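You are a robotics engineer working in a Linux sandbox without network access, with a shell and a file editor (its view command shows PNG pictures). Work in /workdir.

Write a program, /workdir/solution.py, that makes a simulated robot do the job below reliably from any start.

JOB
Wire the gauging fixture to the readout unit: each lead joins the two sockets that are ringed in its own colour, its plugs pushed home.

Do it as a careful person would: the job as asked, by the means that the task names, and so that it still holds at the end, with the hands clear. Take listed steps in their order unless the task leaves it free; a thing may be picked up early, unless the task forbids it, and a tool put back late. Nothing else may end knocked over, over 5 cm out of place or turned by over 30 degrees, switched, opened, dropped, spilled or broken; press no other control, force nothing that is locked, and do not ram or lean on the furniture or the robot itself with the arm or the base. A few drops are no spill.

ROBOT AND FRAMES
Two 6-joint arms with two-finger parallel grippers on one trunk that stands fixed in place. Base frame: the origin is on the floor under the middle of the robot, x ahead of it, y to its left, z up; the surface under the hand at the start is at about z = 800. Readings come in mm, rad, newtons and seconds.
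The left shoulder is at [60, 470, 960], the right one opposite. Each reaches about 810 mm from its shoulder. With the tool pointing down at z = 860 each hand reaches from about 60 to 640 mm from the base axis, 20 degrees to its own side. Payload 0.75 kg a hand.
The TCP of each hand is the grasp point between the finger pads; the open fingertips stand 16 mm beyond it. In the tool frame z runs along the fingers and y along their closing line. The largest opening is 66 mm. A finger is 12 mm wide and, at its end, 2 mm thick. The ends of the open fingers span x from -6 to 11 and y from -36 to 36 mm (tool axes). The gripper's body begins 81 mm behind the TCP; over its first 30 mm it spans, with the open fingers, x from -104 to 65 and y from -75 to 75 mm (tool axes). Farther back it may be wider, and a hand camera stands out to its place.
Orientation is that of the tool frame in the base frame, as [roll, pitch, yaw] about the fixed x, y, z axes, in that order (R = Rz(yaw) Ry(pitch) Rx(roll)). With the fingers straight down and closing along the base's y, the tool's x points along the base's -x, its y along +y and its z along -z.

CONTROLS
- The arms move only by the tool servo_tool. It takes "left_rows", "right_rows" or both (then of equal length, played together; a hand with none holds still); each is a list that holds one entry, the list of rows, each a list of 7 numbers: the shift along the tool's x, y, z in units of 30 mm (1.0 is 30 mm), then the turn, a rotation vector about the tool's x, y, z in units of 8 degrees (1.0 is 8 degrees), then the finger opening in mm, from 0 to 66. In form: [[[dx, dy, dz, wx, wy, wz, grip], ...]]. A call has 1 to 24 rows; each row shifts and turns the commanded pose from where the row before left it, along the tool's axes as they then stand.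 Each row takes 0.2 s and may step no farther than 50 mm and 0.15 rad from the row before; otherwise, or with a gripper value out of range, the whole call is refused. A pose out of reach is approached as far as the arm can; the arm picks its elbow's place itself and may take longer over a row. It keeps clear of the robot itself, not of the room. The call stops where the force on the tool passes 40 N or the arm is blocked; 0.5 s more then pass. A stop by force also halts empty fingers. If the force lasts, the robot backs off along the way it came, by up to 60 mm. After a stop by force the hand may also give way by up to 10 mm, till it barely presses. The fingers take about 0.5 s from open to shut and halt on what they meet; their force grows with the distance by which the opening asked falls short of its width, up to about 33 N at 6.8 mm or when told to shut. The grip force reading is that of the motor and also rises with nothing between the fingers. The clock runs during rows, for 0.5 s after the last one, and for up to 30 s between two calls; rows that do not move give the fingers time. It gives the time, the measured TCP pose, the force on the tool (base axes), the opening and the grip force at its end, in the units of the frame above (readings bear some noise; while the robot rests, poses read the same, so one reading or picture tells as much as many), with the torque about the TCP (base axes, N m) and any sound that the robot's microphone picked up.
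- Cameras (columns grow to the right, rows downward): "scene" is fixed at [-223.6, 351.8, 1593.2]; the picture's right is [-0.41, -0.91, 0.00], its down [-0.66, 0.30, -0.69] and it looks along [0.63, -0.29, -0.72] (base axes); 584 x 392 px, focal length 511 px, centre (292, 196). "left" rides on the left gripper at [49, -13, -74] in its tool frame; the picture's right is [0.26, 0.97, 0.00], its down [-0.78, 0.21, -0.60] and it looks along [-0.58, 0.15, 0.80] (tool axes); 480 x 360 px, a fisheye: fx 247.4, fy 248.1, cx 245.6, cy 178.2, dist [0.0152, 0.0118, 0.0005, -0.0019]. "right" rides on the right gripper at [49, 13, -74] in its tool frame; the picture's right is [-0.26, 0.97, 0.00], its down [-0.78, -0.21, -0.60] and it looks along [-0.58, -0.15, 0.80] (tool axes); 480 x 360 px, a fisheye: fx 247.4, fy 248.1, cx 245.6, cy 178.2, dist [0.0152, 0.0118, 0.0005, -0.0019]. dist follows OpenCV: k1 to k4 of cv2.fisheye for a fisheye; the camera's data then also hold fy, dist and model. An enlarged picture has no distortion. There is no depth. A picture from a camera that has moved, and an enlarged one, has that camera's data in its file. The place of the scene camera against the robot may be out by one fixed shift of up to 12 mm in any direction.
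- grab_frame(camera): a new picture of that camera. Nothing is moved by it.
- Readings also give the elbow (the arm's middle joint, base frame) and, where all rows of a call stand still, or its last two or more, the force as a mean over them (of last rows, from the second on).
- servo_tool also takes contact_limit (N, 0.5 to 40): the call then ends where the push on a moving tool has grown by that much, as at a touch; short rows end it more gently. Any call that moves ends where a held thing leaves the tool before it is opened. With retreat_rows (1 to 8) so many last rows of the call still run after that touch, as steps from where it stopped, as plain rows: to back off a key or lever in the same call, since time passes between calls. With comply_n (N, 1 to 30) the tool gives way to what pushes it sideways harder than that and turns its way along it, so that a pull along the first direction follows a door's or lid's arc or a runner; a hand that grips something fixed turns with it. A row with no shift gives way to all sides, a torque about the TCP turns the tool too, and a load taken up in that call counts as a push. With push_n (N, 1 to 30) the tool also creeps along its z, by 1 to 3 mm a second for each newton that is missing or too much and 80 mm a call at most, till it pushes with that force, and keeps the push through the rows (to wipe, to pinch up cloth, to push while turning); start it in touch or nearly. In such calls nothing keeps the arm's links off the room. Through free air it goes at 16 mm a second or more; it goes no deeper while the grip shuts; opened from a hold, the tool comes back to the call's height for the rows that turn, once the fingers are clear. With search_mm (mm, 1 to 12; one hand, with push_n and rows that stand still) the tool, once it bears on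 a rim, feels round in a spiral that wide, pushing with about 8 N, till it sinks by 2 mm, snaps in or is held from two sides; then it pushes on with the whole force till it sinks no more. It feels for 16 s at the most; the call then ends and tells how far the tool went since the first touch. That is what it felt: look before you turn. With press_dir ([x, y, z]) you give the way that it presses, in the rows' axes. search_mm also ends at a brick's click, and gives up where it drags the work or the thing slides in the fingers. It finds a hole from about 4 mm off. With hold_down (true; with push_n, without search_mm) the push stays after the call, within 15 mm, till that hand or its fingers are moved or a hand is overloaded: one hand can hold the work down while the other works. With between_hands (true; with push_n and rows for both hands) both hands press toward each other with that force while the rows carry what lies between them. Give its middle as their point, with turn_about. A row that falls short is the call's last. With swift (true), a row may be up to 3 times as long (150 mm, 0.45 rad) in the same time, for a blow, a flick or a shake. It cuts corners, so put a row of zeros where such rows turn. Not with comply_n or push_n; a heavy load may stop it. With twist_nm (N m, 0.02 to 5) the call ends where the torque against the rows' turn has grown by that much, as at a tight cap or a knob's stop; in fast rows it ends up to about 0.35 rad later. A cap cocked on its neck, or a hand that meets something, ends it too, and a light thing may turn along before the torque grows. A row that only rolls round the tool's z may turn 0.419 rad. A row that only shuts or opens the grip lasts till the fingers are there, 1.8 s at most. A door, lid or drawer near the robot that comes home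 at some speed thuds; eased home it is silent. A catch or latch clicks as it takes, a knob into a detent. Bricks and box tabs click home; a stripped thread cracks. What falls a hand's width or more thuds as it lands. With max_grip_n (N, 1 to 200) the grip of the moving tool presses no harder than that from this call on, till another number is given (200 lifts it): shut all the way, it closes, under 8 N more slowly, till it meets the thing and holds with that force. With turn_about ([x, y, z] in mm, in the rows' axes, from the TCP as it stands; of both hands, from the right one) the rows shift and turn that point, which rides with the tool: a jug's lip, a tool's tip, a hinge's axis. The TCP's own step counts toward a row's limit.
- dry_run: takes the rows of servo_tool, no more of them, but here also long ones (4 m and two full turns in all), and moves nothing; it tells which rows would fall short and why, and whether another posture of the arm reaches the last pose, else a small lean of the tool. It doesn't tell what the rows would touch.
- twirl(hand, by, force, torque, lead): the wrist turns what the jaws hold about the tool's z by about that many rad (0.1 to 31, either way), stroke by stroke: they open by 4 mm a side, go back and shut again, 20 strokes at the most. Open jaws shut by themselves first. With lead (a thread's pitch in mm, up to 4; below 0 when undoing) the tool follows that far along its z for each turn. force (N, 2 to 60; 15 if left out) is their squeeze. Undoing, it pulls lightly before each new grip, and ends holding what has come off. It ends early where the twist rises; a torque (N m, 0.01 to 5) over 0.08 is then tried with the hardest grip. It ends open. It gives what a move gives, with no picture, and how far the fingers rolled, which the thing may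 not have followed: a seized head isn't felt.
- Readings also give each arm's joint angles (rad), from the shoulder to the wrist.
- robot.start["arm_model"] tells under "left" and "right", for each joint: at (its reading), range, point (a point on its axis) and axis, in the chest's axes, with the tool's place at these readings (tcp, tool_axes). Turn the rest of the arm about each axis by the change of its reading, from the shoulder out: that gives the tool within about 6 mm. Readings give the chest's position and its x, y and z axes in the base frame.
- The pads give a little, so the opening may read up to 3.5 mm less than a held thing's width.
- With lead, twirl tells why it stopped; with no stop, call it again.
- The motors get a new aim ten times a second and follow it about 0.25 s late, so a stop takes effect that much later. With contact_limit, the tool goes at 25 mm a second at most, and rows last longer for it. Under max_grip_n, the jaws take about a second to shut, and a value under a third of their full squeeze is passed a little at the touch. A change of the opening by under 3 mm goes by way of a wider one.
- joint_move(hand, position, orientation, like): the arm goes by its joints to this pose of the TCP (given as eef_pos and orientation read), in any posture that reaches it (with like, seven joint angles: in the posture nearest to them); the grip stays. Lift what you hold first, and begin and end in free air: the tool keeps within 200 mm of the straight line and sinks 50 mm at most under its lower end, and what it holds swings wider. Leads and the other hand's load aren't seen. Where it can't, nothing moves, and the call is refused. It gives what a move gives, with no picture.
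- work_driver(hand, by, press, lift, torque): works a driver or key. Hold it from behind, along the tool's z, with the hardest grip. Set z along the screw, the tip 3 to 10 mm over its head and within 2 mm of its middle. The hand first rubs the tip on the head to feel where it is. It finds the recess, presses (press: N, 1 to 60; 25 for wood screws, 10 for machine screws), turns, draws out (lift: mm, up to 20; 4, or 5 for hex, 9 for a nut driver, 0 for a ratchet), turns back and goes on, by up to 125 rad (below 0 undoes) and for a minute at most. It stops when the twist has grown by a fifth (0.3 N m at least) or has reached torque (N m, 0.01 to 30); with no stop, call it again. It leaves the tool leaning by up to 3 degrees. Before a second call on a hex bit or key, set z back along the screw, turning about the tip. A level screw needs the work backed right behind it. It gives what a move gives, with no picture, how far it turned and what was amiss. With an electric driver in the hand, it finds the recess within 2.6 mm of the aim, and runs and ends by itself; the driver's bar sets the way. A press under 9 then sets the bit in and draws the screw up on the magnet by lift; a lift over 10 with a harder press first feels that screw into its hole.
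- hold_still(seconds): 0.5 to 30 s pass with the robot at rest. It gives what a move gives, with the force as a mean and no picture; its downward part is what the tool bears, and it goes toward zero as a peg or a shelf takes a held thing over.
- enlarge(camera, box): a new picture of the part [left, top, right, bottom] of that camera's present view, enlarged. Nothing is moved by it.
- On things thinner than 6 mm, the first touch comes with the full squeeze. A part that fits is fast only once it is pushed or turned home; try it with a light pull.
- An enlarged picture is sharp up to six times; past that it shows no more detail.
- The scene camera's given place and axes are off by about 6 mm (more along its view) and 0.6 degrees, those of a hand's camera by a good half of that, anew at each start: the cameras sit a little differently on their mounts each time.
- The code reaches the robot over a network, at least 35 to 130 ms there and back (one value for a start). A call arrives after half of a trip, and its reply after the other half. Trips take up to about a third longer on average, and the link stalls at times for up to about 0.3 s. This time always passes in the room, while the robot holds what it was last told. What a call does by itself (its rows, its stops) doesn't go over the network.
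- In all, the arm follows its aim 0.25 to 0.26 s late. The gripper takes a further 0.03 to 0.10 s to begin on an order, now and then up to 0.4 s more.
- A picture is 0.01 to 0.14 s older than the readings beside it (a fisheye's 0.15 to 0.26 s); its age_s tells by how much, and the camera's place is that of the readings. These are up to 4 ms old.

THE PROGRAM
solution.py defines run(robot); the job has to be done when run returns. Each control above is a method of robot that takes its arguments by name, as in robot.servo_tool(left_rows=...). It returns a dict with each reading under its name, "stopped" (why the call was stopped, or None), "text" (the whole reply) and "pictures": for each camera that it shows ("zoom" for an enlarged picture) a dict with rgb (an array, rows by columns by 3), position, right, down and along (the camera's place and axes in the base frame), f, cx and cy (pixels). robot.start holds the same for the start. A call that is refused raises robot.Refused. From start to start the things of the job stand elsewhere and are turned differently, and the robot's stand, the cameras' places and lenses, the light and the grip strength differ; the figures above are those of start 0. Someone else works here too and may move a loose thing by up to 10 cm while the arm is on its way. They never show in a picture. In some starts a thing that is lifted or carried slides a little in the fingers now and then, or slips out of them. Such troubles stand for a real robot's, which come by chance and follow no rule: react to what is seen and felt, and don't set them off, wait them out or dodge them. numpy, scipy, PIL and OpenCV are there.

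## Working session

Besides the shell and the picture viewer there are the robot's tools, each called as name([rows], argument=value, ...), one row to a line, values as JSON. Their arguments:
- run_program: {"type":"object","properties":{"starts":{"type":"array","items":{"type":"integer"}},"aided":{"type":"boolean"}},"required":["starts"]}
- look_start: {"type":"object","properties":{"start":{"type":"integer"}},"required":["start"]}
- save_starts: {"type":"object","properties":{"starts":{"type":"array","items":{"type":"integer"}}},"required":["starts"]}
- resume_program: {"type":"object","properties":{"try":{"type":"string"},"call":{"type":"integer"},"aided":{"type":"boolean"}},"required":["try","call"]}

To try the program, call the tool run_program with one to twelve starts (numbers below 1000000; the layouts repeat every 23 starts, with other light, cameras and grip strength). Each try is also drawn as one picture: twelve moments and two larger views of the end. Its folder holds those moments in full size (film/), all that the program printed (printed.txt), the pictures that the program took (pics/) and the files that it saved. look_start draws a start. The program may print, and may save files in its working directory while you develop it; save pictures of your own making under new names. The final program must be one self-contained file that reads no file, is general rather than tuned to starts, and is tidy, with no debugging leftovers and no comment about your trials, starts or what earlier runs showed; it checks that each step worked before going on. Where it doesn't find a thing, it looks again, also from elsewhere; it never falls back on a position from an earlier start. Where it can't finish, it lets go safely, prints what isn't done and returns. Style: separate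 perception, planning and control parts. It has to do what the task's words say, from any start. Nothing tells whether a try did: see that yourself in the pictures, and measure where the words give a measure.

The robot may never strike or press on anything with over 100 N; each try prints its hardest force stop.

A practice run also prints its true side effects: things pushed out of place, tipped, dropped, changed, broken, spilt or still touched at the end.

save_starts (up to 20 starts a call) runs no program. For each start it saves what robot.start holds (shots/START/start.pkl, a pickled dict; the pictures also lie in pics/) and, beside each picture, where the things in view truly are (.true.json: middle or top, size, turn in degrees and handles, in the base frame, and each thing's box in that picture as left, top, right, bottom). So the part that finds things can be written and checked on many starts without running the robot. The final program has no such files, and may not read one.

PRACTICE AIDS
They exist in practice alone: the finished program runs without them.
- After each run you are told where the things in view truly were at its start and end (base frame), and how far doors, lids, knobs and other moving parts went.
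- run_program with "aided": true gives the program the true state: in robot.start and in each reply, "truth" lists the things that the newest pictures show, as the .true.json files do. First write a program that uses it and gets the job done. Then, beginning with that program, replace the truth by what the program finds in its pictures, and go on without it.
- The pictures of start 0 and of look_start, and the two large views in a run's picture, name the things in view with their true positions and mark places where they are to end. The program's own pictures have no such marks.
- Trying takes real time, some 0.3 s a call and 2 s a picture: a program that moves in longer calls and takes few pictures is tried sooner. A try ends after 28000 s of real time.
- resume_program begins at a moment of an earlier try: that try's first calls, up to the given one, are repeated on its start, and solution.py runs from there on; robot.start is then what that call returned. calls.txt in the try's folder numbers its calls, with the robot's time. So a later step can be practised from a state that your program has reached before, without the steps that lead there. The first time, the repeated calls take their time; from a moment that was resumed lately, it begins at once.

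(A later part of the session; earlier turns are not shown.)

```bash
cd /workdir; cat src/20_picture.py src/22_sockets.py
```

```text
# ======================================================================================
# Perception
# ======================================================================================

HUES = {"red": 3.0, "yellow": 50.0, "green": 132.0, "blue": 215.0}
PLUG_CONTRAST = {"red": 0.3, "yellow": 0.15, "green": 0.12, "blue": 0.2}


def stated_pose(shot):
    """The camera's pose as the robot states it."""
    axes = np.array([shot["right"], shot["down"], shot["along"]]).T
    return frame(Rotation.from_matrix(axes).as_matrix(), shot["position"])


class Picture:
    """One picture with its lens and the best known pose of its camera."""

    def __init__(self, shot, pose, hand=None, joints=None):
        self.image = cv2.GaussianBlur(np.asarray(shot["rgb"], np.float32), (0, 0), 0.7)
        self.size = np.array(self.image.shape[1::-1])
        self.focal = np.array([shot["f"], shot.get("fy", shot["f"])], float)
        self.centre = np.array([shot["cx"], shot["cy"]], float) - 0.5
        self.dist = np.array(shot["dist"]) if shot.get("model") == "fisheye" else None
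        self.pose, self.hand, self.joints = pose, hand, joints
        self.clear = np.ones(self.image.shape[:2], np.float32)
        self.brightness = self.image.max(-1)
        red, green, blue = np.moveaxis(self.image, -1, 0)
        self.chroma = {"red": red - green, "yellow": np.minimum(red, green) - blue,
                       "green": green - (red + blue) / 2, "blue": blue - green}

    def tint(self, colour):
        """How strongly each pixel has the colour, in light and shade alike."""
        return self.chroma[colour] / (self.brightness + 40)

    @property
    def eye(self):
        return self.pose[:3, 3]

    def _bend(self, angle):
        return np.polyval(np.r_[self.dist[::-1], 1.0], angle * angle)

    def project(self, points):
        """Pixels of points; those behind the camera land far outside of the picture."""
        local = (points - self.eye) @ self.pose[:3, :3]
        if self.dist is None:
            flat = local[..., :2] / np.maximum(local[..., 2:], 1e-3)
        else:
            radius = np.hypot(local[..., 0], local[..., 1]) + 1e-9
            angle = np.arctan2(radius, local[..., 2])
            stretch = np.where(angle < 1.15, angle * self._bend(angle), 50.0)
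            flat = local[..., :2] * (stretch / radius)[..., None]
        return self.centre + self.focal * flat

    def rays(self, pixels):
        """Unit vectors through pixels, in the camera's axes."""
        flat = (pixels - self.centre) / self.focal
        if self.dist is not None:
            radius = norm(flat)[..., None] + 1e-12
            angle = radius
            for _ in range(8):
                angle = radius / self._bend(angle)
            flat = flat * np.tan(np.minimum(angle, 1.5)) / radius
        return unit(np.concatenate([flat, np.ones_like(flat[..., :1])], -1))

    def on_plane(self, pixels, height):
        rays = self.rays(pixels) @ self.pose[:3, :3].T
        return self.eye + rays * ((height - self.eye[2]) / np.minimum(rays[..., 2:], -1e-3))

    def inside(self, pixels, margin=0):
        return np.all((pixels >= margin) & (pixels <= self.size - 1 - margin), -1)

    def hide_fingers(self, tool, width):
        """Marks the pixels that the fingers cover as not clear."""
        for side in (-1, 1):
            corners = apply(tool, finger_corners(width, side))
            for near, far in zip(corners, corners[1:]):
                pixels = np.clip(self.project(np.linspace(near, far, 4)), -3000, 3000)
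                cv2.fillConvexPoly(self.clear, cv2.convexHull(pixels.reshape(-1, 2).astype(int)), 0)

    def box_around(self, point, radius):
        """The square part of the picture that shows a point with its surroundings."""
        half = int(np.clip(self.focal[0] * radius / norm(point - self.eye), 30, 170))
        middle = np.clip(self.project(point), half, self.size - half).astype(int)
        return [int(value) for value in np.r_[middle - half, middle + half]]

    def read(self, pixels, image=None):
        """The picture's values (or those of an image made from it) at pixels; 0 outside."""
        image = self.image if image is None else image
        flat = np.clip(pixels, -9, 9999).reshape(-1, 2).astype(np.float32)
        padded = np.pad(flat, ((0, -len(flat) % 1024), (0, 0))).reshape(-1, 1024, 2)
        values = cv2.remap(image, padded, None, cv2.INTER_LINEAR)
        return values.reshape(-1, *image.shape[2:])[:len(flat)].reshape(
            pixels.shape[:-1] + image.shape[2:])

    def sample(self, points, image=None):
        return self.read(self.project(points), image)


def hue_and_saturation(rgb):
    hsv = cv2.cvtColor(np.asarray(rgb, np.float32).reshape(-1, 1, 3), cv2.COLOR_RGB2HSV)
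    hsv = hsv.reshape(np.shape(rgb))
    return hsv[..., 0], hsv[..., 1]


def hue_gap(hue, colour):
    return np.abs((hue - HUES[colour] + 180) % 360 - 180)


def peaks(score, least, window):
    """Indices of the local maxima of a map, the highest first."""
    score = score.astype(np.float32)
    top = (score >= cv2.dilate(score, np.ones((window, window)))) & (score > least)
    return np.argwhere(top)[np.argsort(-score[top])]


def peak_offset(values, index):
    """The sub-sample place of the maximum at `index` in each row of values."""
    rows, index = np.arange(len(values)), np.clip(index, 1, values.shape[1] - 2)
    before, at, after = (values[rows, index + k] for k in (-1, 0, 1))
    return index + np.clip(0.5 * (after - before) / np.maximum(2 * at - before - after, 1e-6), -1, 1)


# ---------------------------------------------------------------- sockets

def face_directions(device, count):
    """Unit vectors all round, in the face that holds the device's sockets."""
    turn = np.arange(count) * 2 * np.pi / count
    across = np.cross(device.inward, device.row)
    return np.outer(np.cos(turn), device.row) + np.outer(np.sin(turn), across)


def ring_likeness(picture, device, centres):
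    """How much each place looks like a dark hole in an even ring, and that ring's colour."""
    around = face_directions(device, 10)
    ring = picture.sample(centres[..., None, :] + 9.5 * around)
    outer = picture.sample(centres[..., None, :] + 16.5 * around)
    colour = np.median(ring, -2)
    spread = np.median(norm(ring - colour[..., None, :]), -1)
    contrast = np.percentile(norm(outer - ring), 30, -1)
    bright = colour.max(-1)
    dark = 1 - picture.sample(centres).max(-1) / (bright + 1)
    likeness = np.clip(dark / 0.35, 0, 1) * contrast / (contrast + 2 * spread + 15)
    return likeness * (bright > 60), colour


def name_colours(samples):
    """Gives the four colours to four rings; also tells the worst misfit in degrees of hue."""
    hue, saturation = hue_and_saturation(samples)
    cost = np.array([hue_gap(hue, c) for c in COLOURS]).T * np.minimum(saturation / 0.2, 1)[:, None]
    rows, columns = linear_sum_assignment(cost ** 2)
    if np.sort(saturation)[1] < 0.1:
        return None, np.inf
    return tuple(COLOURS[c] for c in columns), cost[rows, columns].max()


def looks_like_its_kind(picture, device):
    """The readout has a dark display beside its rings, where the fixture is plain."""
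    beside = 26 * UP if device.kind == "readout" else 23 * level(device.yaw)
    between = (device.sockets[1:] + device.sockets[:-1]) / 2
    strip = np.median(picture.sample(np.r_[device.sockets, between] + beside).max(-1))
    dark = strip < 0.6 * np.median(picture.sample(between).max(-1))
    return dark == (device.kind == "readout")


def find_device(picture, kind, table_z):
    """Searches a picture for a row of four differently ringed sockets at the device's height."""
    height = table_z + SOCKET_HEIGHT[kind]
    xs, ys = np.arange(280, 700, 2.0), picture.eye[1] + np.arange(-330, 330, 2.0)
    places = grid(xs, ys, [height]).reshape(len(xs), len(ys), 3)
    likeness, colour = ring_likeness(picture, Device(kind, places[0, 0], 0.0), places)
    found = tuple(peaks(likeness, 0.15, 7)[:40].T)
    places, likeness, colour = places[found], likeness[found], colour[found]
    best, best_score = None, 1.0
    for first, last in itertools.permutations(range(len(places)), 2):
        span = places[last] - places[first]
        if abs(norm(span) / (3 * SOCKET_PITCH) - 1) > 0.2 or unit(span)[1] < 0.7:
            continue
        gaps = norm(np.linspace(places[first], places[last], 4)[:, None] - places)
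        row = gaps.argmin(1)
        if gaps.min(1).max() > 6 or likeness[row].sum() < best_score:
            continue
        colours, misfit = name_colours(colour[row])
        device = Device(kind, places[row].mean(0), np.arctan2(-span[0], span[1]), colours)
        if misfit < 35 and looks_like_its_kind(picture, device):
            best, best_score = device, likeness[row].sum()
    return best


def track_row(picture, device, reach):
    """The device, shifted within its face and scaled about the camera to fit its rings."""
    across = np.cross(device.inward, device.row)
    steps = np.arange(-reach, reach + 1, 1.5)
    trials = grid(steps, steps, np.arange(-2, 3) * reach / 400, np.arange(-2, 3) * reach / 600)
    along = (np.arange(4) - 1.5) * SOCKET_PITCH
    centres = (device.middle
               + (trials[:, :1] + (1 + trials[:, 2:3]) * along)[..., None] * device.row
               + (trials[:, 1:2] + trials[:, 3:] * along)[..., None] * across)
    steps = np.arange(-reach - 12, reach + 12.1, 1.0), np.arange(-reach - 75, reach + 75.1, 1.0)
    plane = grid(*steps).reshape(len(steps[0]), -1, 2)
    likeness, _ = ring_likeness(picture, device, device.middle + plane @ [across, device.row])
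    cells = (centres - device.middle) @ np.array([device.row, across]).T - plane[0, 0, ::-1]
    scores = picture.read(cells, likeness.astype(np.float32))
    best = scores.sum(1).argmax()
    return centres[best], scores[best]


def measure_ring(picture, device, centre, colour, reach=3.0):
    """Fits a circle to the rim of the ring near `centre`: its middle and its covariance."""
    around = face_directions(device, 60)
    step = 0.25
    radii = np.arange(RING_RADIUS - reach - 2.5, RING_RADIUS + reach + 2.6, step)
    pixels = picture.project(centre + radii[:, None] * around[:, None])
    profile = picture.read(pixels)
    slope = norm(profile[:, 4:] - profile[:, :-4])
    radii = radii[2:-2]
    hue, saturation = hue_and_saturation(profile[:, np.maximum(np.arange(len(radii)) - 4, 0)])
    pale = (saturation < 0.15) & (profile[:, :-4].max(-1) > 170)
    slope *= ((hue_gap(hue, colour) < 35) | pale) & picture.inside(pixels, 3).all(1)[:, None]
    flat = around @ np.array([around[0], around[15]]).T

    shifts = grid(*[np.arange(-reach, reach + 0.1, 0.5)] * 2)
    index = np.rint((RING_RADIUS + shifts @ flat.T - radii[0]) / step).astype(int)
    votes = np.minimum(slope, 30)[np.arange(60), np.clip(index, 0, len(radii) - 1)]
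    shift = shifts[votes.sum(1).argmax()]

    near = np.abs(radii - (RING_RADIUS + flat @ shift)[:, None]) < 1.3
    index = (slope * near).argmax(1)
    edges = (radii[0] + step * peak_offset(slope, index))[:, None] * flat
    clear = slope[np.arange(60), index] > 8
    fit, weight = np.r_[shift, RING_RADIUS], clear * 1.0
    for _ in range(6):
        offsets = edges - fit[:2]
        misfit = norm(offsets) - fit[2]
        weight = clear / (1 + (misfit / 0.3) ** 2) ** 2
        design = np.c_[unit(offsets), np.ones(60)]
        normal = design.T @ (design * weight[:, None]) + np.diag([0.01, 0.01, 3.0])
        fit += np.linalg.solve(normal, design.T @ (weight * misfit) + [0, 0, 3 * (RING_RADIUS - fit[2])])
    if weight.sum() < 20 or abs(fit[2] - RING_RADIUS) > 0.8:
        return None
    spread = np.sqrt(np.linalg.eigvalsh(np.linalg.inv(normal)[:2, :2])[-1])
    return centre + fit[0] * around[0] + fit[1] * around[15], spread


def sight_rings(picture, device, reach):
    """The rings that a picture shows: each one's number, ray from the camera and weight."""
    if (device.middle - picture.eye) @ device.inward < 0.12 * norm(device.middle - picture.eye):
        return []
    centres, scores = device.sockets, np.ones(4)
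    if reach > 3:
        centres, scores = track_row(picture, device, reach)
        if np.sort(scores)[-2] < 0.2:
            return []
    sightings = []
    for number, (centre, colour) in enumerate(zip(centres, device.colours)):
        ring = measure_ring(picture, device, centre, colour)
        if ring is not None:
            ray = unit(ring[0] - picture.eye) @ picture.pose[:3, :3]
            sightings.append((number, ray, min(1.0, 0.25 / ring[1])))
    return sightings
```

```bash
cd /workdir; cat src/24_plugs.py src/30_calibration.py
```

```text
# ---------------------------------------------------------------- plugs

def plug_points(eye, face, axis, along, radius, turn):
    """Points on plugs; `turn` runs round each plug from the side that faces the eye."""
    face, axis = face[..., None, :], axis[..., None, :]
    side = unit(np.cross(axis, eye - face))
    near = np.cross(side, axis)
    out = np.cos(turn)[:, None] * near + np.sin(turn)[:, None] * side
    return face + along[:, None] * axis + radius[:, None] * out


def plug_likeness(picture, colour, face, axis):
    """Scores plug poses by the parts in line: pin, metal band, barrel, black boot and cable."""
    tint = picture.tint(colour) / PLUG_CONTRAST[colour]
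    layers = np.dstack([tint, picture.brightness, picture.clear])

    def look(along, radius, degrees):
        pattern = grid(along, radius, np.radians(degrees)).T
        return np.moveaxis(picture.sample(plug_points(picture.eye, face, axis, *pattern), layers), -1, 0)

    def lowest(values, share):
        return np.sort(values, -1)[..., :max(1, round(share * values.shape[-1]))].mean(-1)

    def passes(value, needed):
        return np.tanh(np.maximum(value, 0) / needed)

    barrel = look([-11, -15, -19, -24], [PLUG_RADIUS], [-45, 0, 45])
    flanks = look([-12, -17, -23], [PLUG_RADIUS + 2.5], [-90, 90])
    band = look([-7, -4.5], [PLUG_RADIUS], [-30, 0, 30])
    shoulders = look([-31, -34], [7.0], [-90, 90])
    boot = look([-30, -32, -34], [3.0], [-25, 25])
    cable = look([-41], [-4, -2, 0, 2, 4], [90])
    pin = look([3, 5], [2.5], [-20, 20])

    inner = (lowest(barrel[0], 0.4) + barrel[0].mean(-1)) / 2
    likeness = passes(inner - lowest(flanks[0], 0.85), 0.7) * passes(inner - band[0].mean(-1), 0.8)
    likeness *= passes(inner - lowest(shoulders[0], 0.75), 0.5) * passes(inner - pin[0].mean(-1), 0.4)
    black = lowest(boot[1], 0.7) + 5
    likeness *= passes(1 - black / (barrel[1].mean(-1) + 1), 0.4)
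    likeness *= passes(1 - black / (shoulders[1].max(-1) + 1), 0.2)
    likeness *= passes(band[1].mean(-1) / black - 0.6, 0.8)
    hidden = cable[2].mean(-1) < 0.5
    likeness *= np.where(hidden, 0.85, 0.6 + 0.4 * passes(cable[0].max(-1) - boot[0].mean(-1), 0.6))
    return likeness * (np.concatenate([barrel[2], band[2], boot[2]], -1).mean(-1) > 0.85)


def outline_marks(eye, plug, held):
    """Marks on the borders of a plug's parts that show well from the eye.

    Each is: along, radius, turn (degrees), a step along and a step outward that lead into the
    part, and whether that part is the black boot. Fingers shade a held plug's flanks.
    """
    ahead = (eye - plug.face) @ plug.axis
    rim = np.degrees(np.arccos(PLUG_RADIUS / norm(np.cross(eye - plug.face, plug.axis))))
    arc = np.arange(-60, 61, 15)
    flanks = [-1.2, -9.6] if held else [-1.2, *np.arange(-23.5, -10, 2.2)]
    marks = [(s, PLUG_RADIUS, d, 0, -1, 0) for s in flanks for d in (-rim, rim)]
    marks += [(-25.4, 5.9, d, 0.7, -0.7, 0) for d in (-rim, rim)]
    marks += [(-0.35, 6.1, d, -0.7, -0.7, 0) for d in (-rim, rim)]
    marks += [(s, 4 + 0.17 * (s - BARREL_END), d, 0, -1, 1) for s in (-28, -31, -34) for d in (-rim, rim)]
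    marks += [(0, 5.7, d, -1, 0, 0) for d in (arc[1:-1] if ahead < 0 else (-135, -120, 120, 135))]
    marks += [(COLLAR_END, 6.6, d, 1, 0, 0) for d in arc]
    marks += [(BAND_END, 6.6, d, -1, 0, 0) for d in arc]
    marks += [(BARREL_END, 5.3 if ahead > BARREL_END else 4.0, d, 1, 0, 0) for d in arc[1:-1]]
    marks += [(BOOT_END, 2.3 if ahead > BOOT_END else 2.0, d, -1, 0, 0) for d in (-25, 0, 25)]
    return np.array(marks, float).T


def outline_pixels(picture, plug, marks, inward=0):
    along, radius = marks[0] + inward * marks[3], marks[1] + inward * marks[4]
    return picture.project(plug_points(picture.eye, plug.face, plug.axis, along, radius, np.radians(marks[2])))


def outline_edges(picture, plug, marks, reach):
    """The edges near a plug's outline: pixels, inward normals, pixels per mm, validity."""
    edge = outline_pixels(picture, plug, marks)
    normals = unit(outline_pixels(picture, plug, marks, 1) - edge)
    scale = picture.focal[0] / norm(plug.face - picture.eye)
    span = max(reach * scale, 1.5) + 1.5
    steps = np.linspace(-span, span, 2 * int(2 * span) + 1)
    pixels = edge[:, None] + steps[:, None] * normals[:, None]
    profile = np.where(marks[5][:, None], -0.6 * picture.read(pixels, picture.brightness),
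                       picture.read(pixels, picture.chroma[plug.colour]))
    rise = profile[:, 4:] - profile[:, :-4]
    index = (rise * (1 - 0.4 * (steps[2:-2] / span) ** 2)).argmax(1)
    offset = steps[2] + peak_offset(rise, index) * (steps[1] - steps[0])
    valid = (rise.max(1) > 6) & (index > 0) & (index < rise.shape[1] - 1) & picture.inside(edge, span)
    return edge + offset[:, None] * normals, normals, scale, valid


def fit_plug(picture, start, expected, up, spreads, held=False):
    """Fits a plug's outline to a picture, beginning at `start`.

    `spreads` tell how far it may be from `expected`: along its axis, sideways and toward `up`
    (mm), and turned sideways and upward (rad). The score is the share of edges that fit.
    """
    side = unit(np.cross(up, expected.axis))
    basis = np.array([expected.axis, side, np.cross(expected.axis, side)])
    middle, spreads = BARREL_END / 2, np.array(spreads, float)

    def plug_of(values):
        axis = unit(expected.axis + np.tan(values[3:]) @ basis[1:])
        return Plug(start.colour, expected.at(middle) + values[:3] @ basis - middle * axis, axis)

    def misfits(values):
        return ((outline_pixels(picture, plug_of(values), marks) - edges) * normals).sum(1)

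    turned = basis @ start.axis
    values = np.r_[basis @ (start.at(middle) - expected.at(middle)), np.arctan2(turned[1:], turned[0])]
    for reach in (1.6, 1.2, 0.8, 0.5):
        marks = outline_marks(picture.eye, plug_of(values), held)
        edges, normals, scale, valid = outline_edges(picture, plug_of(values), marks, reach)
        noise = 0.3 + 0.07 * scale
        for _ in range(3):
            base = misfits(values)
            slopes = np.array([(misfits(values + step) - base) * 1e3 for step in np.eye(5) * 1e-3]).T
            weights = valid / (1 + (base / (0.4 + 0.4 * reach * scale)) ** 2) ** 2 / noise ** 2
            normal = slopes.T @ (slopes * weights[:, None]) + np.diag(spreads ** -2)
            values = values - np.linalg.solve(normal, slopes.T @ (weights * base) + values / spreads ** 2)
    plug = plug_of(values)
    plug.score = float(np.mean(valid & (np.abs(misfits(values)) < 0.5 + 0.25 * scale)))
    return plug


def find_lying_plugs(picture, table_z, colours=COLOURS):
    """The plugs that a picture shows lying on the table, the surest first."""
    height = table_z + PLUG_RADIUS
    xs, ys = (picture.eye[k] + np.arange(-330, 330, 1.5) for k in (0, 1))
    places = grid(xs, ys, [height]).reshape(len(xs), len(ys), 3)
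    pixels = picture.project(places)
    seen = picture.read(pixels, picture.clear) * (norm(places - picture.eye) < 1.8 * (picture.eye[2] - height))
    trials = grid(*[np.arange(-3, 3.1, 1.5)] * 2, np.radians(np.arange(0, 360, 10)))
    axes = level(trials[:, 2])
    small, large = (cv2.getStructuringElement(cv2.MORPH_ELLIPSE, (n, n)) for n in (5, 15))
    plugs = []
    for colour in colours:
        tint = picture.read(pixels, picture.tint(colour))
        blobs = cv2.morphologyEx(tint, cv2.MORPH_OPEN, small) - cv2.morphologyEx(tint, cv2.MORPH_OPEN, large)
        blobs = cv2.GaussianBlur(blobs * seen, (0, 0), 3)
        for row, column in peaks(blobs, 0.15 * PLUG_CONTRAST[colour], 7)[:14]:
            faces = places[row, column] + trials * [1, 1, 0] + 17.5 * axes
            likeness = plug_likeness(picture, colour, faces, axes)
            if likeness.max() < 0.12:
                continue
            guess = Plug(colour, faces[likeness.argmax()], axes[likeness.argmax()])
            plug = fit_plug(picture, guess, guess, UP, [5, 5, 0.4, 0.3, 0.02])
            hue = hue_and_saturation(picture.sample(plug.at(np.array([-13.0, -22]))).mean(0))[0]
            plug.score *= np.sqrt(plug_likeness(picture, colour, plug.face, plug.axis))
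            if plug.score > 0.2 and hue_gap(hue, colour) < 30:
                plugs.append(plug)
    plugs.sort(key=lambda plug: -plug.score)
    return [plug for k, plug in enumerate(plugs)
            if all(norm(plug.at(-17) - other.at(-17)) > 10 for other in plugs[:k])]


# ---------------------------------------------------------------- fingers

def sight_fingers(picture, width):
    """Finds the fingers' outline in a picture whose pose is given in the tool frame.

    Gives points on the fingers and, for each, the normal of the plane of sight that holds it.
    """
    points, ahead, outward = [], [], []
    for side in (-1, 1):
        corners = finger_corners(width, side)[:2].reshape(-1, 3)
        pixels = picture.project(corners)
        hull = cv2.convexHull(pixels.astype(np.float32), returnPoints=False)[:, 0]
        for a, b in zip(hull, np.roll(hull, -1)):
            line = corners[b] - corners[a]
            if min(a, b) < 4 and norm(line) > 5:
                normal = unit(pixels[b] - pixels[a]) @ [[0, -1], [1, 0]]
                for share in np.linspace(0.08, 0.92, 14):
                    if (corners[a] + share * line)[2] > -8:
                        points.append(corners[a] + share * line)
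                        ahead.append(points[-1] + unit(line))
                        outward.append(normal * np.sign(normal @ (pixels[a] - pixels.mean(0))))
    points, ahead, outward = np.array(points), np.array(ahead), np.array(outward)
    light = np.log(picture.image[..., 1] + 20)

    shift = np.zeros(3)
    for step, count in ((1.5, 8), (0.5, 3)):
        steps = np.arange(-count, count + 1) * step
        shifts = shift + grid(steps, steps, steps * 1.4) @ picture.pose[:3, :3].T
        pixels = picture.project(points + shifts[:, None])
        gap = outward * step * 5
        rise = picture.read(pixels + gap, light) - picture.read(pixels - gap, light)
        shift = shifts[(np.clip(rise, -0.5, 0.6) * picture.inside(pixels, 9)).sum(1).argmax()]

    pixels, steps = picture.project(points + shift), np.arange(-6, 6.1, 0.5)
    profile = picture.read(pixels[:, None] + steps[:, None] * outward[:, None])[..., 1]
    rise = profile[:, 4:] - profile[:, :-4]
    found = (rise.max(1) > 15) & picture.inside(pixels, 8)
    edges = pixels + (steps[2] + 0.5 * peak_offset(rise, rise.argmax(1)))[:, None] * outward
    along = edges + picture.project(ahead + shift) - pixels
    return points[found], unit(np.cross(picture.rays(edges), picture.rays(along)))[found]


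# ======================================================================================
# Calibration
# ======================================================================================

class Calibration:
    """Joint offsets, camera mounts, table height and the devices' places, fitted to sightings.

    A sighting is a ray from a hand camera to the middle of a ring or to a finger's edge.
    """

    ARM_SPREAD = np.r_[np.radians([1, 1, 1, 3, 3, 3]), [5.0] * 3, np.radians([0.4] * 3)]
    DEVICE_SPREAD = np.array([60.0, 60.0, 1.0, 0.2])
    TABLE_SPREAD = 3.0

    def __init__(self, start):
        self.chains = {hand: Chain(start, hand) for hand in HANDS}
        self.stated_mounts = {
            hand: inverse(read_pose(start, hand)) @ stated_pose(start["pictures"][hand])
            for hand in HANDS}
        self.values = {"left": np.zeros(12), "right": np.zeros(12), "table": np.zeros(1)}
        self.spreads = {"left": self.ARM_SPREAD, "right": self.ARM_SPREAD,
                        "table": np.array([self.TABLE_SPREAD])}
        self.first_seen, self.ring_sightings, self.finger_sightings = {}, [], {}

    @property
    def table_z(self):
        return TABLE_Z + self.values["table"][0]

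    def offsets(self, hand):
        return self.values[hand][:6]

    def mount(self, hand):
        values = self.values[hand]
        return self.stated_mounts[hand] @ frame(rot(values[9:]), values[6:9])

    def tool_pose(self, hand, joints):
        return self.chains[hand].pose(joints + self.offsets(hand))

    def camera_pose(self, hand, joints):
        return self.tool_pose(hand, joints) @ self.mount(hand)

    def device(self, kind):
        first, values = self.first_seen[kind], self.values[kind]
        middle = first.middle + values[:3]
        middle[2] = self.table_z + SOCKET_HEIGHT[kind] + values[2]
        return Device(kind, middle, first.yaw + values[3], first.colours)

    def add_device(self, device):
        self.first_seen[device.kind] = device
        self.values[device.kind], self.spreads[device.kind] = np.zeros(4), self.DEVICE_SPREAD

    def add_rings(self, picture, kind, sightings):
        numbers, rays, weights = map(np.array, zip(*sightings))
        self.ring_sightings.append((picture.hand, picture.joints, kind, numbers, rays, weights))

    def _misfits(self):
        """All misfits, in units of their expected size."""
        misfits = []
        sockets = {kind: self.device(kind).sockets for kind in self.first_seen}
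        for hand, joints, kind, numbers, rays, weights in self.ring_sightings:
            local = apply(inverse(self.camera_pose(hand, joints)), sockets[kind][numbers])
            expected = 0.25 / norm(local) + 0.001
            misfits.append(((unit(local) - rays) * (weights / expected)[:, None]).ravel())
        for hand, (points, normals) in self.finger_sightings.items():
            local = apply(inverse(self.mount(hand)), points)
            misfits.append((local * normals).sum(1) / 0.3)
        return np.concatenate(misfits)

    def fit(self):
        """Refits all values and updates nothing else; returns the typical misfit."""
        names = list(self.values)
        spreads = np.concatenate([self.spreads[name] for name in names])
        cuts = np.cumsum([len(self.values[name]) for name in names])[:-1]

        def misfits(scaled):
            self.values = dict(zip(names, np.split(scaled * spreads, cuts)))
            return self._misfits()

        scaled = np.concatenate([self.values[name] for name in names]) / spreads
        for scale in (30.0, 6.0, 2.0):
            base = misfits(scaled)
            slopes = np.array([(misfits(scaled + 1e-3 * step) - base) / 1e-3
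                               for step in np.eye(len(scaled))]).T
            step = np.zeros(len(scaled))
            for _ in range(6):
                weights = 1 / (1 + ((base + slopes @ step) / scale) ** 2) if step.any() else 1.0
                weighted = slopes.T * weights
                step = np.linalg.solve(weighted @ slopes + np.eye(len(scaled)), -weighted @ base - scaled)
            scaled = scaled + step
        return float(np.sqrt(np.mean(np.minimum(misfits(scaled) ** 2, 25))))


def read_pose(reply, hand):
    turn = Rotation.from_euler("xyz", reply[hand + "_orientation"]).as_matrix()
    return frame(turn, reply[hand + "_eef_pos"])
```

```bash
cd /workdir; cat src/40_planning.py src/50_control.py; cat dev/common.py dev/e5.py dev/ed.py dev/build.py
```

```text
# ======================================================================================
# Planning
# ======================================================================================

def between(start, goal, step, turn_step):
    """Evenly spaced poses on the straight way to a goal, which is the last of them."""
    shift, turn = goal[:3, 3] - start[:3, 3], rotvec(goal[:3, :3] @ start[:3, :3].T)
    count = max(1, int(np.ceil(max(norm(shift) / step, norm(turn) / turn_step))))
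    return [frame(rot(turn * share) @ start[:3, :3], start[:3, 3] + shift * share)
            for share in np.arange(1, count + 1) / count]


def subdivide(chain, start, goal, step, turn_step):
    """Joint angles on the way to a goal, such that the tool's steps stay within the limits."""
    count = 1
    while True:
        path = np.linspace(start, goal, count + 1)
        poses = [chain.pose(q) for q in path]
        steps = [inverse(a) @ b for a, b in zip(poses, poses[1:])]
        excess = max(max(norm(s[:3, 3]) / step, norm(rotvec(s[:3, :3])) / turn_step) for s in steps)
        if excess <= 1:
            return path[1:]
        count = int(np.ceil(count * excess))


def hand_axes(axis, up, lean):
    """The tool's axes for holding a plug from the side `up`, leaning back over its cable."""
    up = unit(up - (up @ axis) * axis)
    x, z = axis * np.cos(lean) + up * np.sin(lean), axis * np.sin(lean) - up * np.cos(lean)
    return np.array([x, np.cross(z, x), z]).T


def grasp_pose(plug, lean, table_z, gap=1.0):
    """The tool's pose with the fingertips beside the plug's barrel, just over the table."""
    axes = hand_axes(unit(plug.axis * [1, 1, 0]), UP, lean)
    tips = finger_corners(0, 1)[0, ::2] @ axes.T
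    position = plug.at(-16.0) - tips.mean(0)
    position[2] = table_z + gap - tips[:, 2].min()
    return frame(axes, position)


def plugging_pose(held, device, socket, up, gap):
    """The tool's pose that has the held plug's face `gap` before the socket, the hand toward `up`."""
    side = unit(np.cross(held.axis, [0, 0, -1]))
    own = np.array([held.axis, side, np.cross(held.axis, side)]).T
    side = unit(np.cross(device.inward, up))
    axes = np.array([device.inward, side, np.cross(device.inward, side)]).T @ own.T
    return frame(axes, socket - gap * device.inward - axes @ held.face)


# ======================================================================================
# Control
# ======================================================================================

class Arm:
    """Moves one soft arm accurately and takes pictures with its camera.

    A joint comes to rest short of its command: it sags under weight and sticks by friction.
    Each command therefore leads by the expected lag, and by the spring of any force to exert.
    """

    ROW_SHIFT, ROW_TURN, ROW_COUNT = 30.0, np.radians(8), 24
    STIFFNESS = np.array([105, 215, 200, 48, 80, 10]) * 1e3
    FRICTION = np.array([3.5, 4.5, 7.5, 2.5, 1.5, 4.0]) * 1e-3
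    FRICTION_PER_SAG = np.array([0, 0.46, 0, 0, 0, 0])
    ELBOW_WEIGHT, WRIST_WEIGHT, HAND_WEIGHT = 6.0, 2.8, 3.3
    FINE_JOINTS = ([3, 4], [2, 3, 4], [0, 3, 4], [0, 2, 3, 4], [0, 1, 2, 3, 4, 5])

    def __init__(self, rig, hand):
        self.rig, self.hand, self.chain = rig, hand, rig.calibration.chains[hand]
        self.opening = self.width
        self.bias, self.spring = np.zeros(6), np.zeros(6)
        self.command = self.joints + self.lag(self.joints, 0)

    @property
    def width(self):
        return self.rig.reply[self.hand + "_width"]

    @property
    def joints(self):
        rough = np.array(self.rig.reply[self.hand + "_joint angles"])[Chain.JOINTS]
        return self.chain.solve(read_pose(self.rig.reply, self.hand), rough)[0]

    @property
    def pose(self):
        return self.rig.calibration.tool_pose(self.hand, self.joints)

    @property
    def force(self):
        reply = self.rig.reply
        return np.array(reply.get(self.hand + "_mean force", reply[self.hand + "_force"]))

    def joints_for(self, goal, near):
        offsets = self.rig.calibration.offsets(self.hand)
        return self.chain.solve(goal, near + offsets)[0] - offsets

    def lag(self, joints, ways):
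        """How far the command must lead joints that arrive going these ways (-1, 0 or 1)."""
        pose, axes, points = self.chain.links(joints)
        weights = ((self.ELBOW_WEIGHT, points[2], 2), (self.WRIST_WEIGHT, points[4], 3),
                   (self.HAND_WEIGHT, pose[:3, 3], 5))
        sag = sum(weight * np.cross(axes, place - points)[:, 2] * (np.arange(6) < bearers)
                  for weight, place, bearers in weights) / self.STIFFNESS
        return sag + self.bias + ways * (self.FRICTION + self.FRICTION_PER_SAG * np.abs(sag))

    def play(self, commands, step=45.0, rest=2, **options):
        """Commands a series of joint angles; tells why it was stopped, if it was."""
        path = [self.command]
        for command in commands:
            path += list(subdivide(self.chain, path[-1], command, step, 0.14))
        path += [path[-1]] * rest
        poses = [self.chain.pose(q) for q in path]
        steps = [inverse(a) @ b for a, b in zip(poses, poses[1:])]
        rows = [[*(s[:3, 3] / self.ROW_SHIFT), *(rotvec(s[:3, :3]) / self.ROW_TURN), self.opening]
                for s in steps]
        for first in range(0, len(rows), self.ROW_COUNT):
            part = np.array(rows[first:first + self.ROW_COUNT])
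            stopped = self.rig.call("servo_tool", **{self.hand + "_rows": [part.tolist()]}, **options)
            if stopped:
                self.command, self.spring = self.joints + self.lag(self.joints, 0), np.zeros(6)
                return stopped
            self.command = path[first + len(part)]
        return None

    def follow(self, path, step=45.0, force=None, **options):
        """Follows a path of joint angles, freely or exerting a force on what the tool touches."""
        before = last = self.joints
        lead, ways, commands = self.command - self.spring - before, np.zeros(6), []
        self.spring = np.zeros(6)
        if force is not None:
            self.spring = self.chain.jacobian(path[-1])[1][:3].T @ force / self.STIFFNESS
        for joints in path:
            moves = np.abs(joints - last) > 1e-3
            ways, last = np.where(moves, np.sign(joints - last), ways), np.where(moves, joints, last)
            commands.append(joints + np.where(ways, self.lag(joints, ways), lead) + self.spring)
        stopped = self.play(commands, step, **options)
        if not stopped and force is None:
            trust = np.clip(np.abs(path[-1] - before) / 0.01, 0, 1) * 0.5
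            self.bias = np.clip(self.bias + trust * (path[-1] - self.joints), -0.04, 0.04)
        return stopped

    def path_through(self, poses):
        path = [self.joints]
        for pose in poses:
            path.append(self.joints_for(pose, path[-1]))
        return path[1:]

    def glide(self, goal, step=25.0, **options):
        """Goes along a straight line."""
        return self.follow(self.path_through(between(self.pose, goal, 20.0, 0.1)), step, **options)

    def settle(self, goal, point, weights, tolerance=1.0, tries=4, force=None):
        """Brings a point of the tool to its goal, with the joints that stick least.

        `weights` is a matrix that scales the point's error by how much each direction matters.
        """
        for attempt in range(tries + 1):
            pose, jacobian = self.pose, self.chain.jacobian(self.joints)[1]
            error = np.r_[weights @ (apply(goal, point) - apply(pose, point)),
                          20 * rotvec(goal[:3, :3] @ pose[:3, :3].T)]
            if norm(error) <= tolerance or attempt == tries:
                return norm(error)
            lever = np.cross(jacobian[3:].T, pose[:3, :3] @ point).T
            slopes = np.vstack([weights @ (jacobian[:3] + lever), 20 * jacobian[3:]])
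            for free in self.FINE_JOINTS:
                change = np.zeros(6)
                change[free] = np.linalg.lstsq(slopes[:, free], error, rcond=None)[0]
                if norm(slopes @ change - error) < 0.7 * tolerance:
                    break
            if self.follow([self.joints + change], force=force, rest=1):
                return np.inf

    def grip(self, opening, rows=3):
        self.opening = float(opening)
        return self.play([], rest=rows)

    def look(self, at=None, radius=None):
        """The camera's whole view, or an enlarged one of the surroundings of a point."""
        calibration = self.rig.calibration
        if at is None:
            reply = self.rig.robot.grab_frame(camera=self.hand)
        else:
            lens = Picture(self.rig.robot.start["pictures"][self.hand],
                           calibration.camera_pose(self.hand, self.joints))
            reply = self.rig.robot.enlarge(camera=self.hand, box=lens.box_around(at, radius))
        shot = next(iter(reply["pictures"].values()))
        tool = stated_pose(shot) @ inverse(calibration.stated_mounts[self.hand])
        joints = self.chain.solve(tool, self.joints)[0]
        picture = Picture(shot, calibration.camera_pose(self.hand, joints), self.hand, joints)
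        picture.hide_fingers(calibration.tool_pose(self.hand, joints), self.width)
        return picture


class Rig:
    """The robot with its latest readings, its calibration and its arms."""

    def __init__(self, robot):
        self.robot, self.reply = robot, robot.start
        self.calibration = Calibration(robot.start)
        self.arms = {hand: Arm(self, hand) for hand in HANDS}

    def call(self, control, **arguments):
        self.reply = getattr(self.robot, control)(**arguments)
        return self.reply["stopped"]


import sys; sys.path.insert(0,'/workdir/dev')
from rec import Rec
import pickle, lib
np.set_printoptions(precision=1,suppress=True,linewidth=200)
LOG=open('my.txt','w')
def say(*a): print(*a,file=LOG,flush=True)
def tplugs(reply):
    out=[]
    for t in reply.get('truth') or []:
        if t['name'].endswith('plug'):
            ax=level(np.radians(t['yaw']+90)); out.append(Plug(t['name'].split()[0],np.array(t['centre'])+14*ax,ax))
    return out
import sys; sys.path.insert(0,'/workdir/dev')
from rec import Rec
import pickle, lib
np.set_printoptions(precision=1,suppress=True,linewidth=200)
LOG=open('my.txt','w')
def say(*a): print(*a,file=LOG,flush=True)
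def tplugs(reply):
    out=[]
    for t in reply.get('truth') or []:
        if t['name'].endswith('plug'):
            ax=level(np.radians(t['yaw']+90)); out.append(Plug(t['name'].split()[0],np.array(t['centre'])+14*ax,ax))
    return out
def run(robot):
    robot=Rec(robot); rig=Rig(robot)
    old=pickle.load(open('/workdir/runs/005_start0/cal.pkl','rb')); cal=rig.calibration
    for k in('fixture','readout'): d=old.first_seen[k]; cal.add_device(Device(d.kind,d.middle,d.yaw,d.colours))
    cal.values=old.values
    TP=tplugs(robot.start); lean=np.radians(30)
    def anchor(A):
        q=A.command; T=A.chain.pose(q)
        rig.call('joint_move',hand=A.hand,position=T[:3,3].tolist(),orientation=Rotation.from_matrix(T[:3,:3]).as_euler('xyz').tolist(),like=np.insert(q,2,0).tolist())
    def travel(A,goal,seed=None):
        q=A.joints_for(goal,A.joints if seed is None else seed)
        s=A.follow([q]); say('travel',A.hand,np.round(q,2).tolist(),s,A.pose[:3,3]-goal[:3,3])
    def rep(A,tag,goal=None):
        say(tag,'' if goal is None else A.pose[:3,3]-goal[:3,3],'F',A.force,'lag',(A.command-A.joints)*1e3,rig.reply['stopped'] or '',rig.reply.get('heard',''))
    for A in rig.arms.values(): anchor(A)
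    for hand,kind,sg in(('right','readout',-1),('left','fixture',1)):
        A=rig.arms[hand]; B=rig.arms['left' if hand=='right' else 'right']
        B.follow([np.array([-0.33,-0.25,1.77,0,1.63,-0.3])*[sg*-1,1,1,1,1,sg*-1]*[-1,1,1,1,1,-1] if hand=='left' else np.array([-0.33,-0.25,1.77,0,1.63,-0.3])])
        p=[p for p in TP if p.colour=='red' and p.axis[1]*sg>0][0]
        A.opening=24.
        g=grasp_pose(p,lean,cal.table_z)
        travel(A,shifted(g,120*UP),np.array([1.1 if sg<0 else .75,0.3,1.6,-0.3,1.6,-0.6]))
        A.glide(shifted(g,35*UP))
        P=A.look(p.at(-14),40)
        p=find_lying_plugs(P,cal.table_z,['red'])[0]
        g=grasp_pose(p,lean,cal.table_z)
        A.glide(shifted(g,8*UP)); rep(A,'low',shifted(g,8*UP))
        A.glide(g); rep(A,'at',g); say(A.settle(g,np.array([0,0,15.]),np.diag([.5,.5,1]))); rep(A,'at',g)
        held=p.moved(inverse(A.pose)); say('expected',held)
        A.grip(0,5)
        A.glide(shifted(A.pose,50*UP-10*p.axis))
        def refit(held):
            P=A.look(apply(A.pose,held.at(-10)),32); P.pose=cal.mount(hand)
            held=Plug(held.colour,held.face*[1,0,1]+[0,.7,0],unit(held.axis*[1,0,1]))
            held=fit_plug(P,held,held,np.array([0,0,-1.]),[3,.5,1.5,.03,.1]); say('   held',held.face,round(np.degrees(np.arctan2(held.axis[2],held.axis[0])),1),round(held.score,2)); return held
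        held=refit(held)
        dev=cal.device(kind); sock=dev.socket('red')
        up=UP if kind=='readout' else level(np.radians(115)); side=np.cross(dev.inward,up)
        off=np.zeros(3)
        pp=lambda gap: plugging_pose(held,dev,sock+off,up,gap)
        def where():
            tip=apply(A.pose,held.at(PIN_LENGTH))-sock
            return np.array([tip@side,tip@up,PIN_LENGTH-tip@dev.inward])
        if kind=='fixture':
            A.glide(shifted(A.pose,90*UP))
            travel(A,pp(60),np.array([0.3,0.3,1.6,1.8,1.2,-2.3]))
        else:
            A.glide(shifted(pp(45),30*UP))
        A.glide(pp(30)); P=A.look(sock,35)
        r=measure_ring(P,dev,sock,'red'); say('ring',None if r is None else (r[0]-sock,r[1]))
        if r is not None: sock=r[0]
        Wt=np.eye(3)-0.7*np.outer(dev.inward,dev.inward)
        for o in ([0,0],[0,0],[2,0],[-2,0],[0,2],[0,-2],[3.5,0],[-3.5,0],[0,3.5],[0,-3.5]):
            off=o[0]*side+o[1]*up
            A.glide(pp(25)); W=[where()]; held=refit(held); t=rig.reply['t']
            A.glide(pp(12.5)); W.append(where())
            for k in range(3):
                e=A.settle(pp(11.5),held.at(PIN_LENGTH),Wt,tries=1); W.append(where())
                if e<=1: break
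            say(o,*W); W=[]
            F=5*dev.inward
            A.glide(pp(9),step=4,force=F,rest=1); W+=[where(),A.force]
            aim=np.zeros(3)
            for r in (0,2,3,4,5,6):
                if where()[2]<7.7: break
                err=apply(pp(9),held.at(9.))-apply(A.pose,held.at(9.)); aim+=0.5*(err-dev.inward*(err@dev.inward))
                ring=[shifted(pp(9),aim+r*(np.cos(a)*side+np.sin(a)*up)) for a in np.arange(9 if r else 0)*np.pi/4]+[shifted(pp(9),aim)]
                A.follow(A.path_through(ring),force=F,rest=1); W+=['r%d'%r,where()]
            say('    ',*W); W=[]
            if where()[2]<7.7:
                for F in (8,12,16):
                    if where()[2]<1: break
                    s=A.glide(shifted(A.pose,dev.inward*where()[2]),step=4,force=F*dev.inward,rest=1); W+=['|',F,where(),rig.reply.get('heard',''),s or '']
                    if 'heard' in rig.reply or s: break
                say('    ',*W,A.force,round(rig.reply['t']-t,1)); W=[]
                for F in (0.1,4,8,12,16,20):
                    A.glide(shifted(A.pose,-10*dev.inward),step=6,force=-F*dev.inward); W+=['|',F,where()[2].round(1),rig.reply.get('heard','')]
                    if where()[2]>9: break
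            else: A.glide(shifted(A.pose,-12*dev.inward),force=np.zeros(3))
            off=np.zeros(3)
        A.glide(shifted(pp(40),30*UP)); A.grip(30); A.glide(shifted(A.pose,100*UP))
def sub(path,a,b):
    path='/workdir/src/'+path; s=open(path).read(); assert s.count(a)==1,(path,a,s.count(a)); open(path,'w').write(s.replace(a,b))
def span(path,a,b,new):
    path='/workdir/src/'+path; s=open(path).read(); i=s.index(a); j=s.index(b,i) if b else len(s); open(path,'w').write(s[:i]+new+s[j:])
import glob,sys
src=''.join(open(f).read() for f in sorted(glob.glob('/workdir/src/[0-9]*.py')))
open('/workdir/dev/lib.py','w').write(src)
if len(sys.argv)>1:
    open('/workdir/solution.py','w').write(src.rstrip()+'\n' if sys.argv[1]=='final' else src+'\n\n'+open(sys.argv[1]).read())
```

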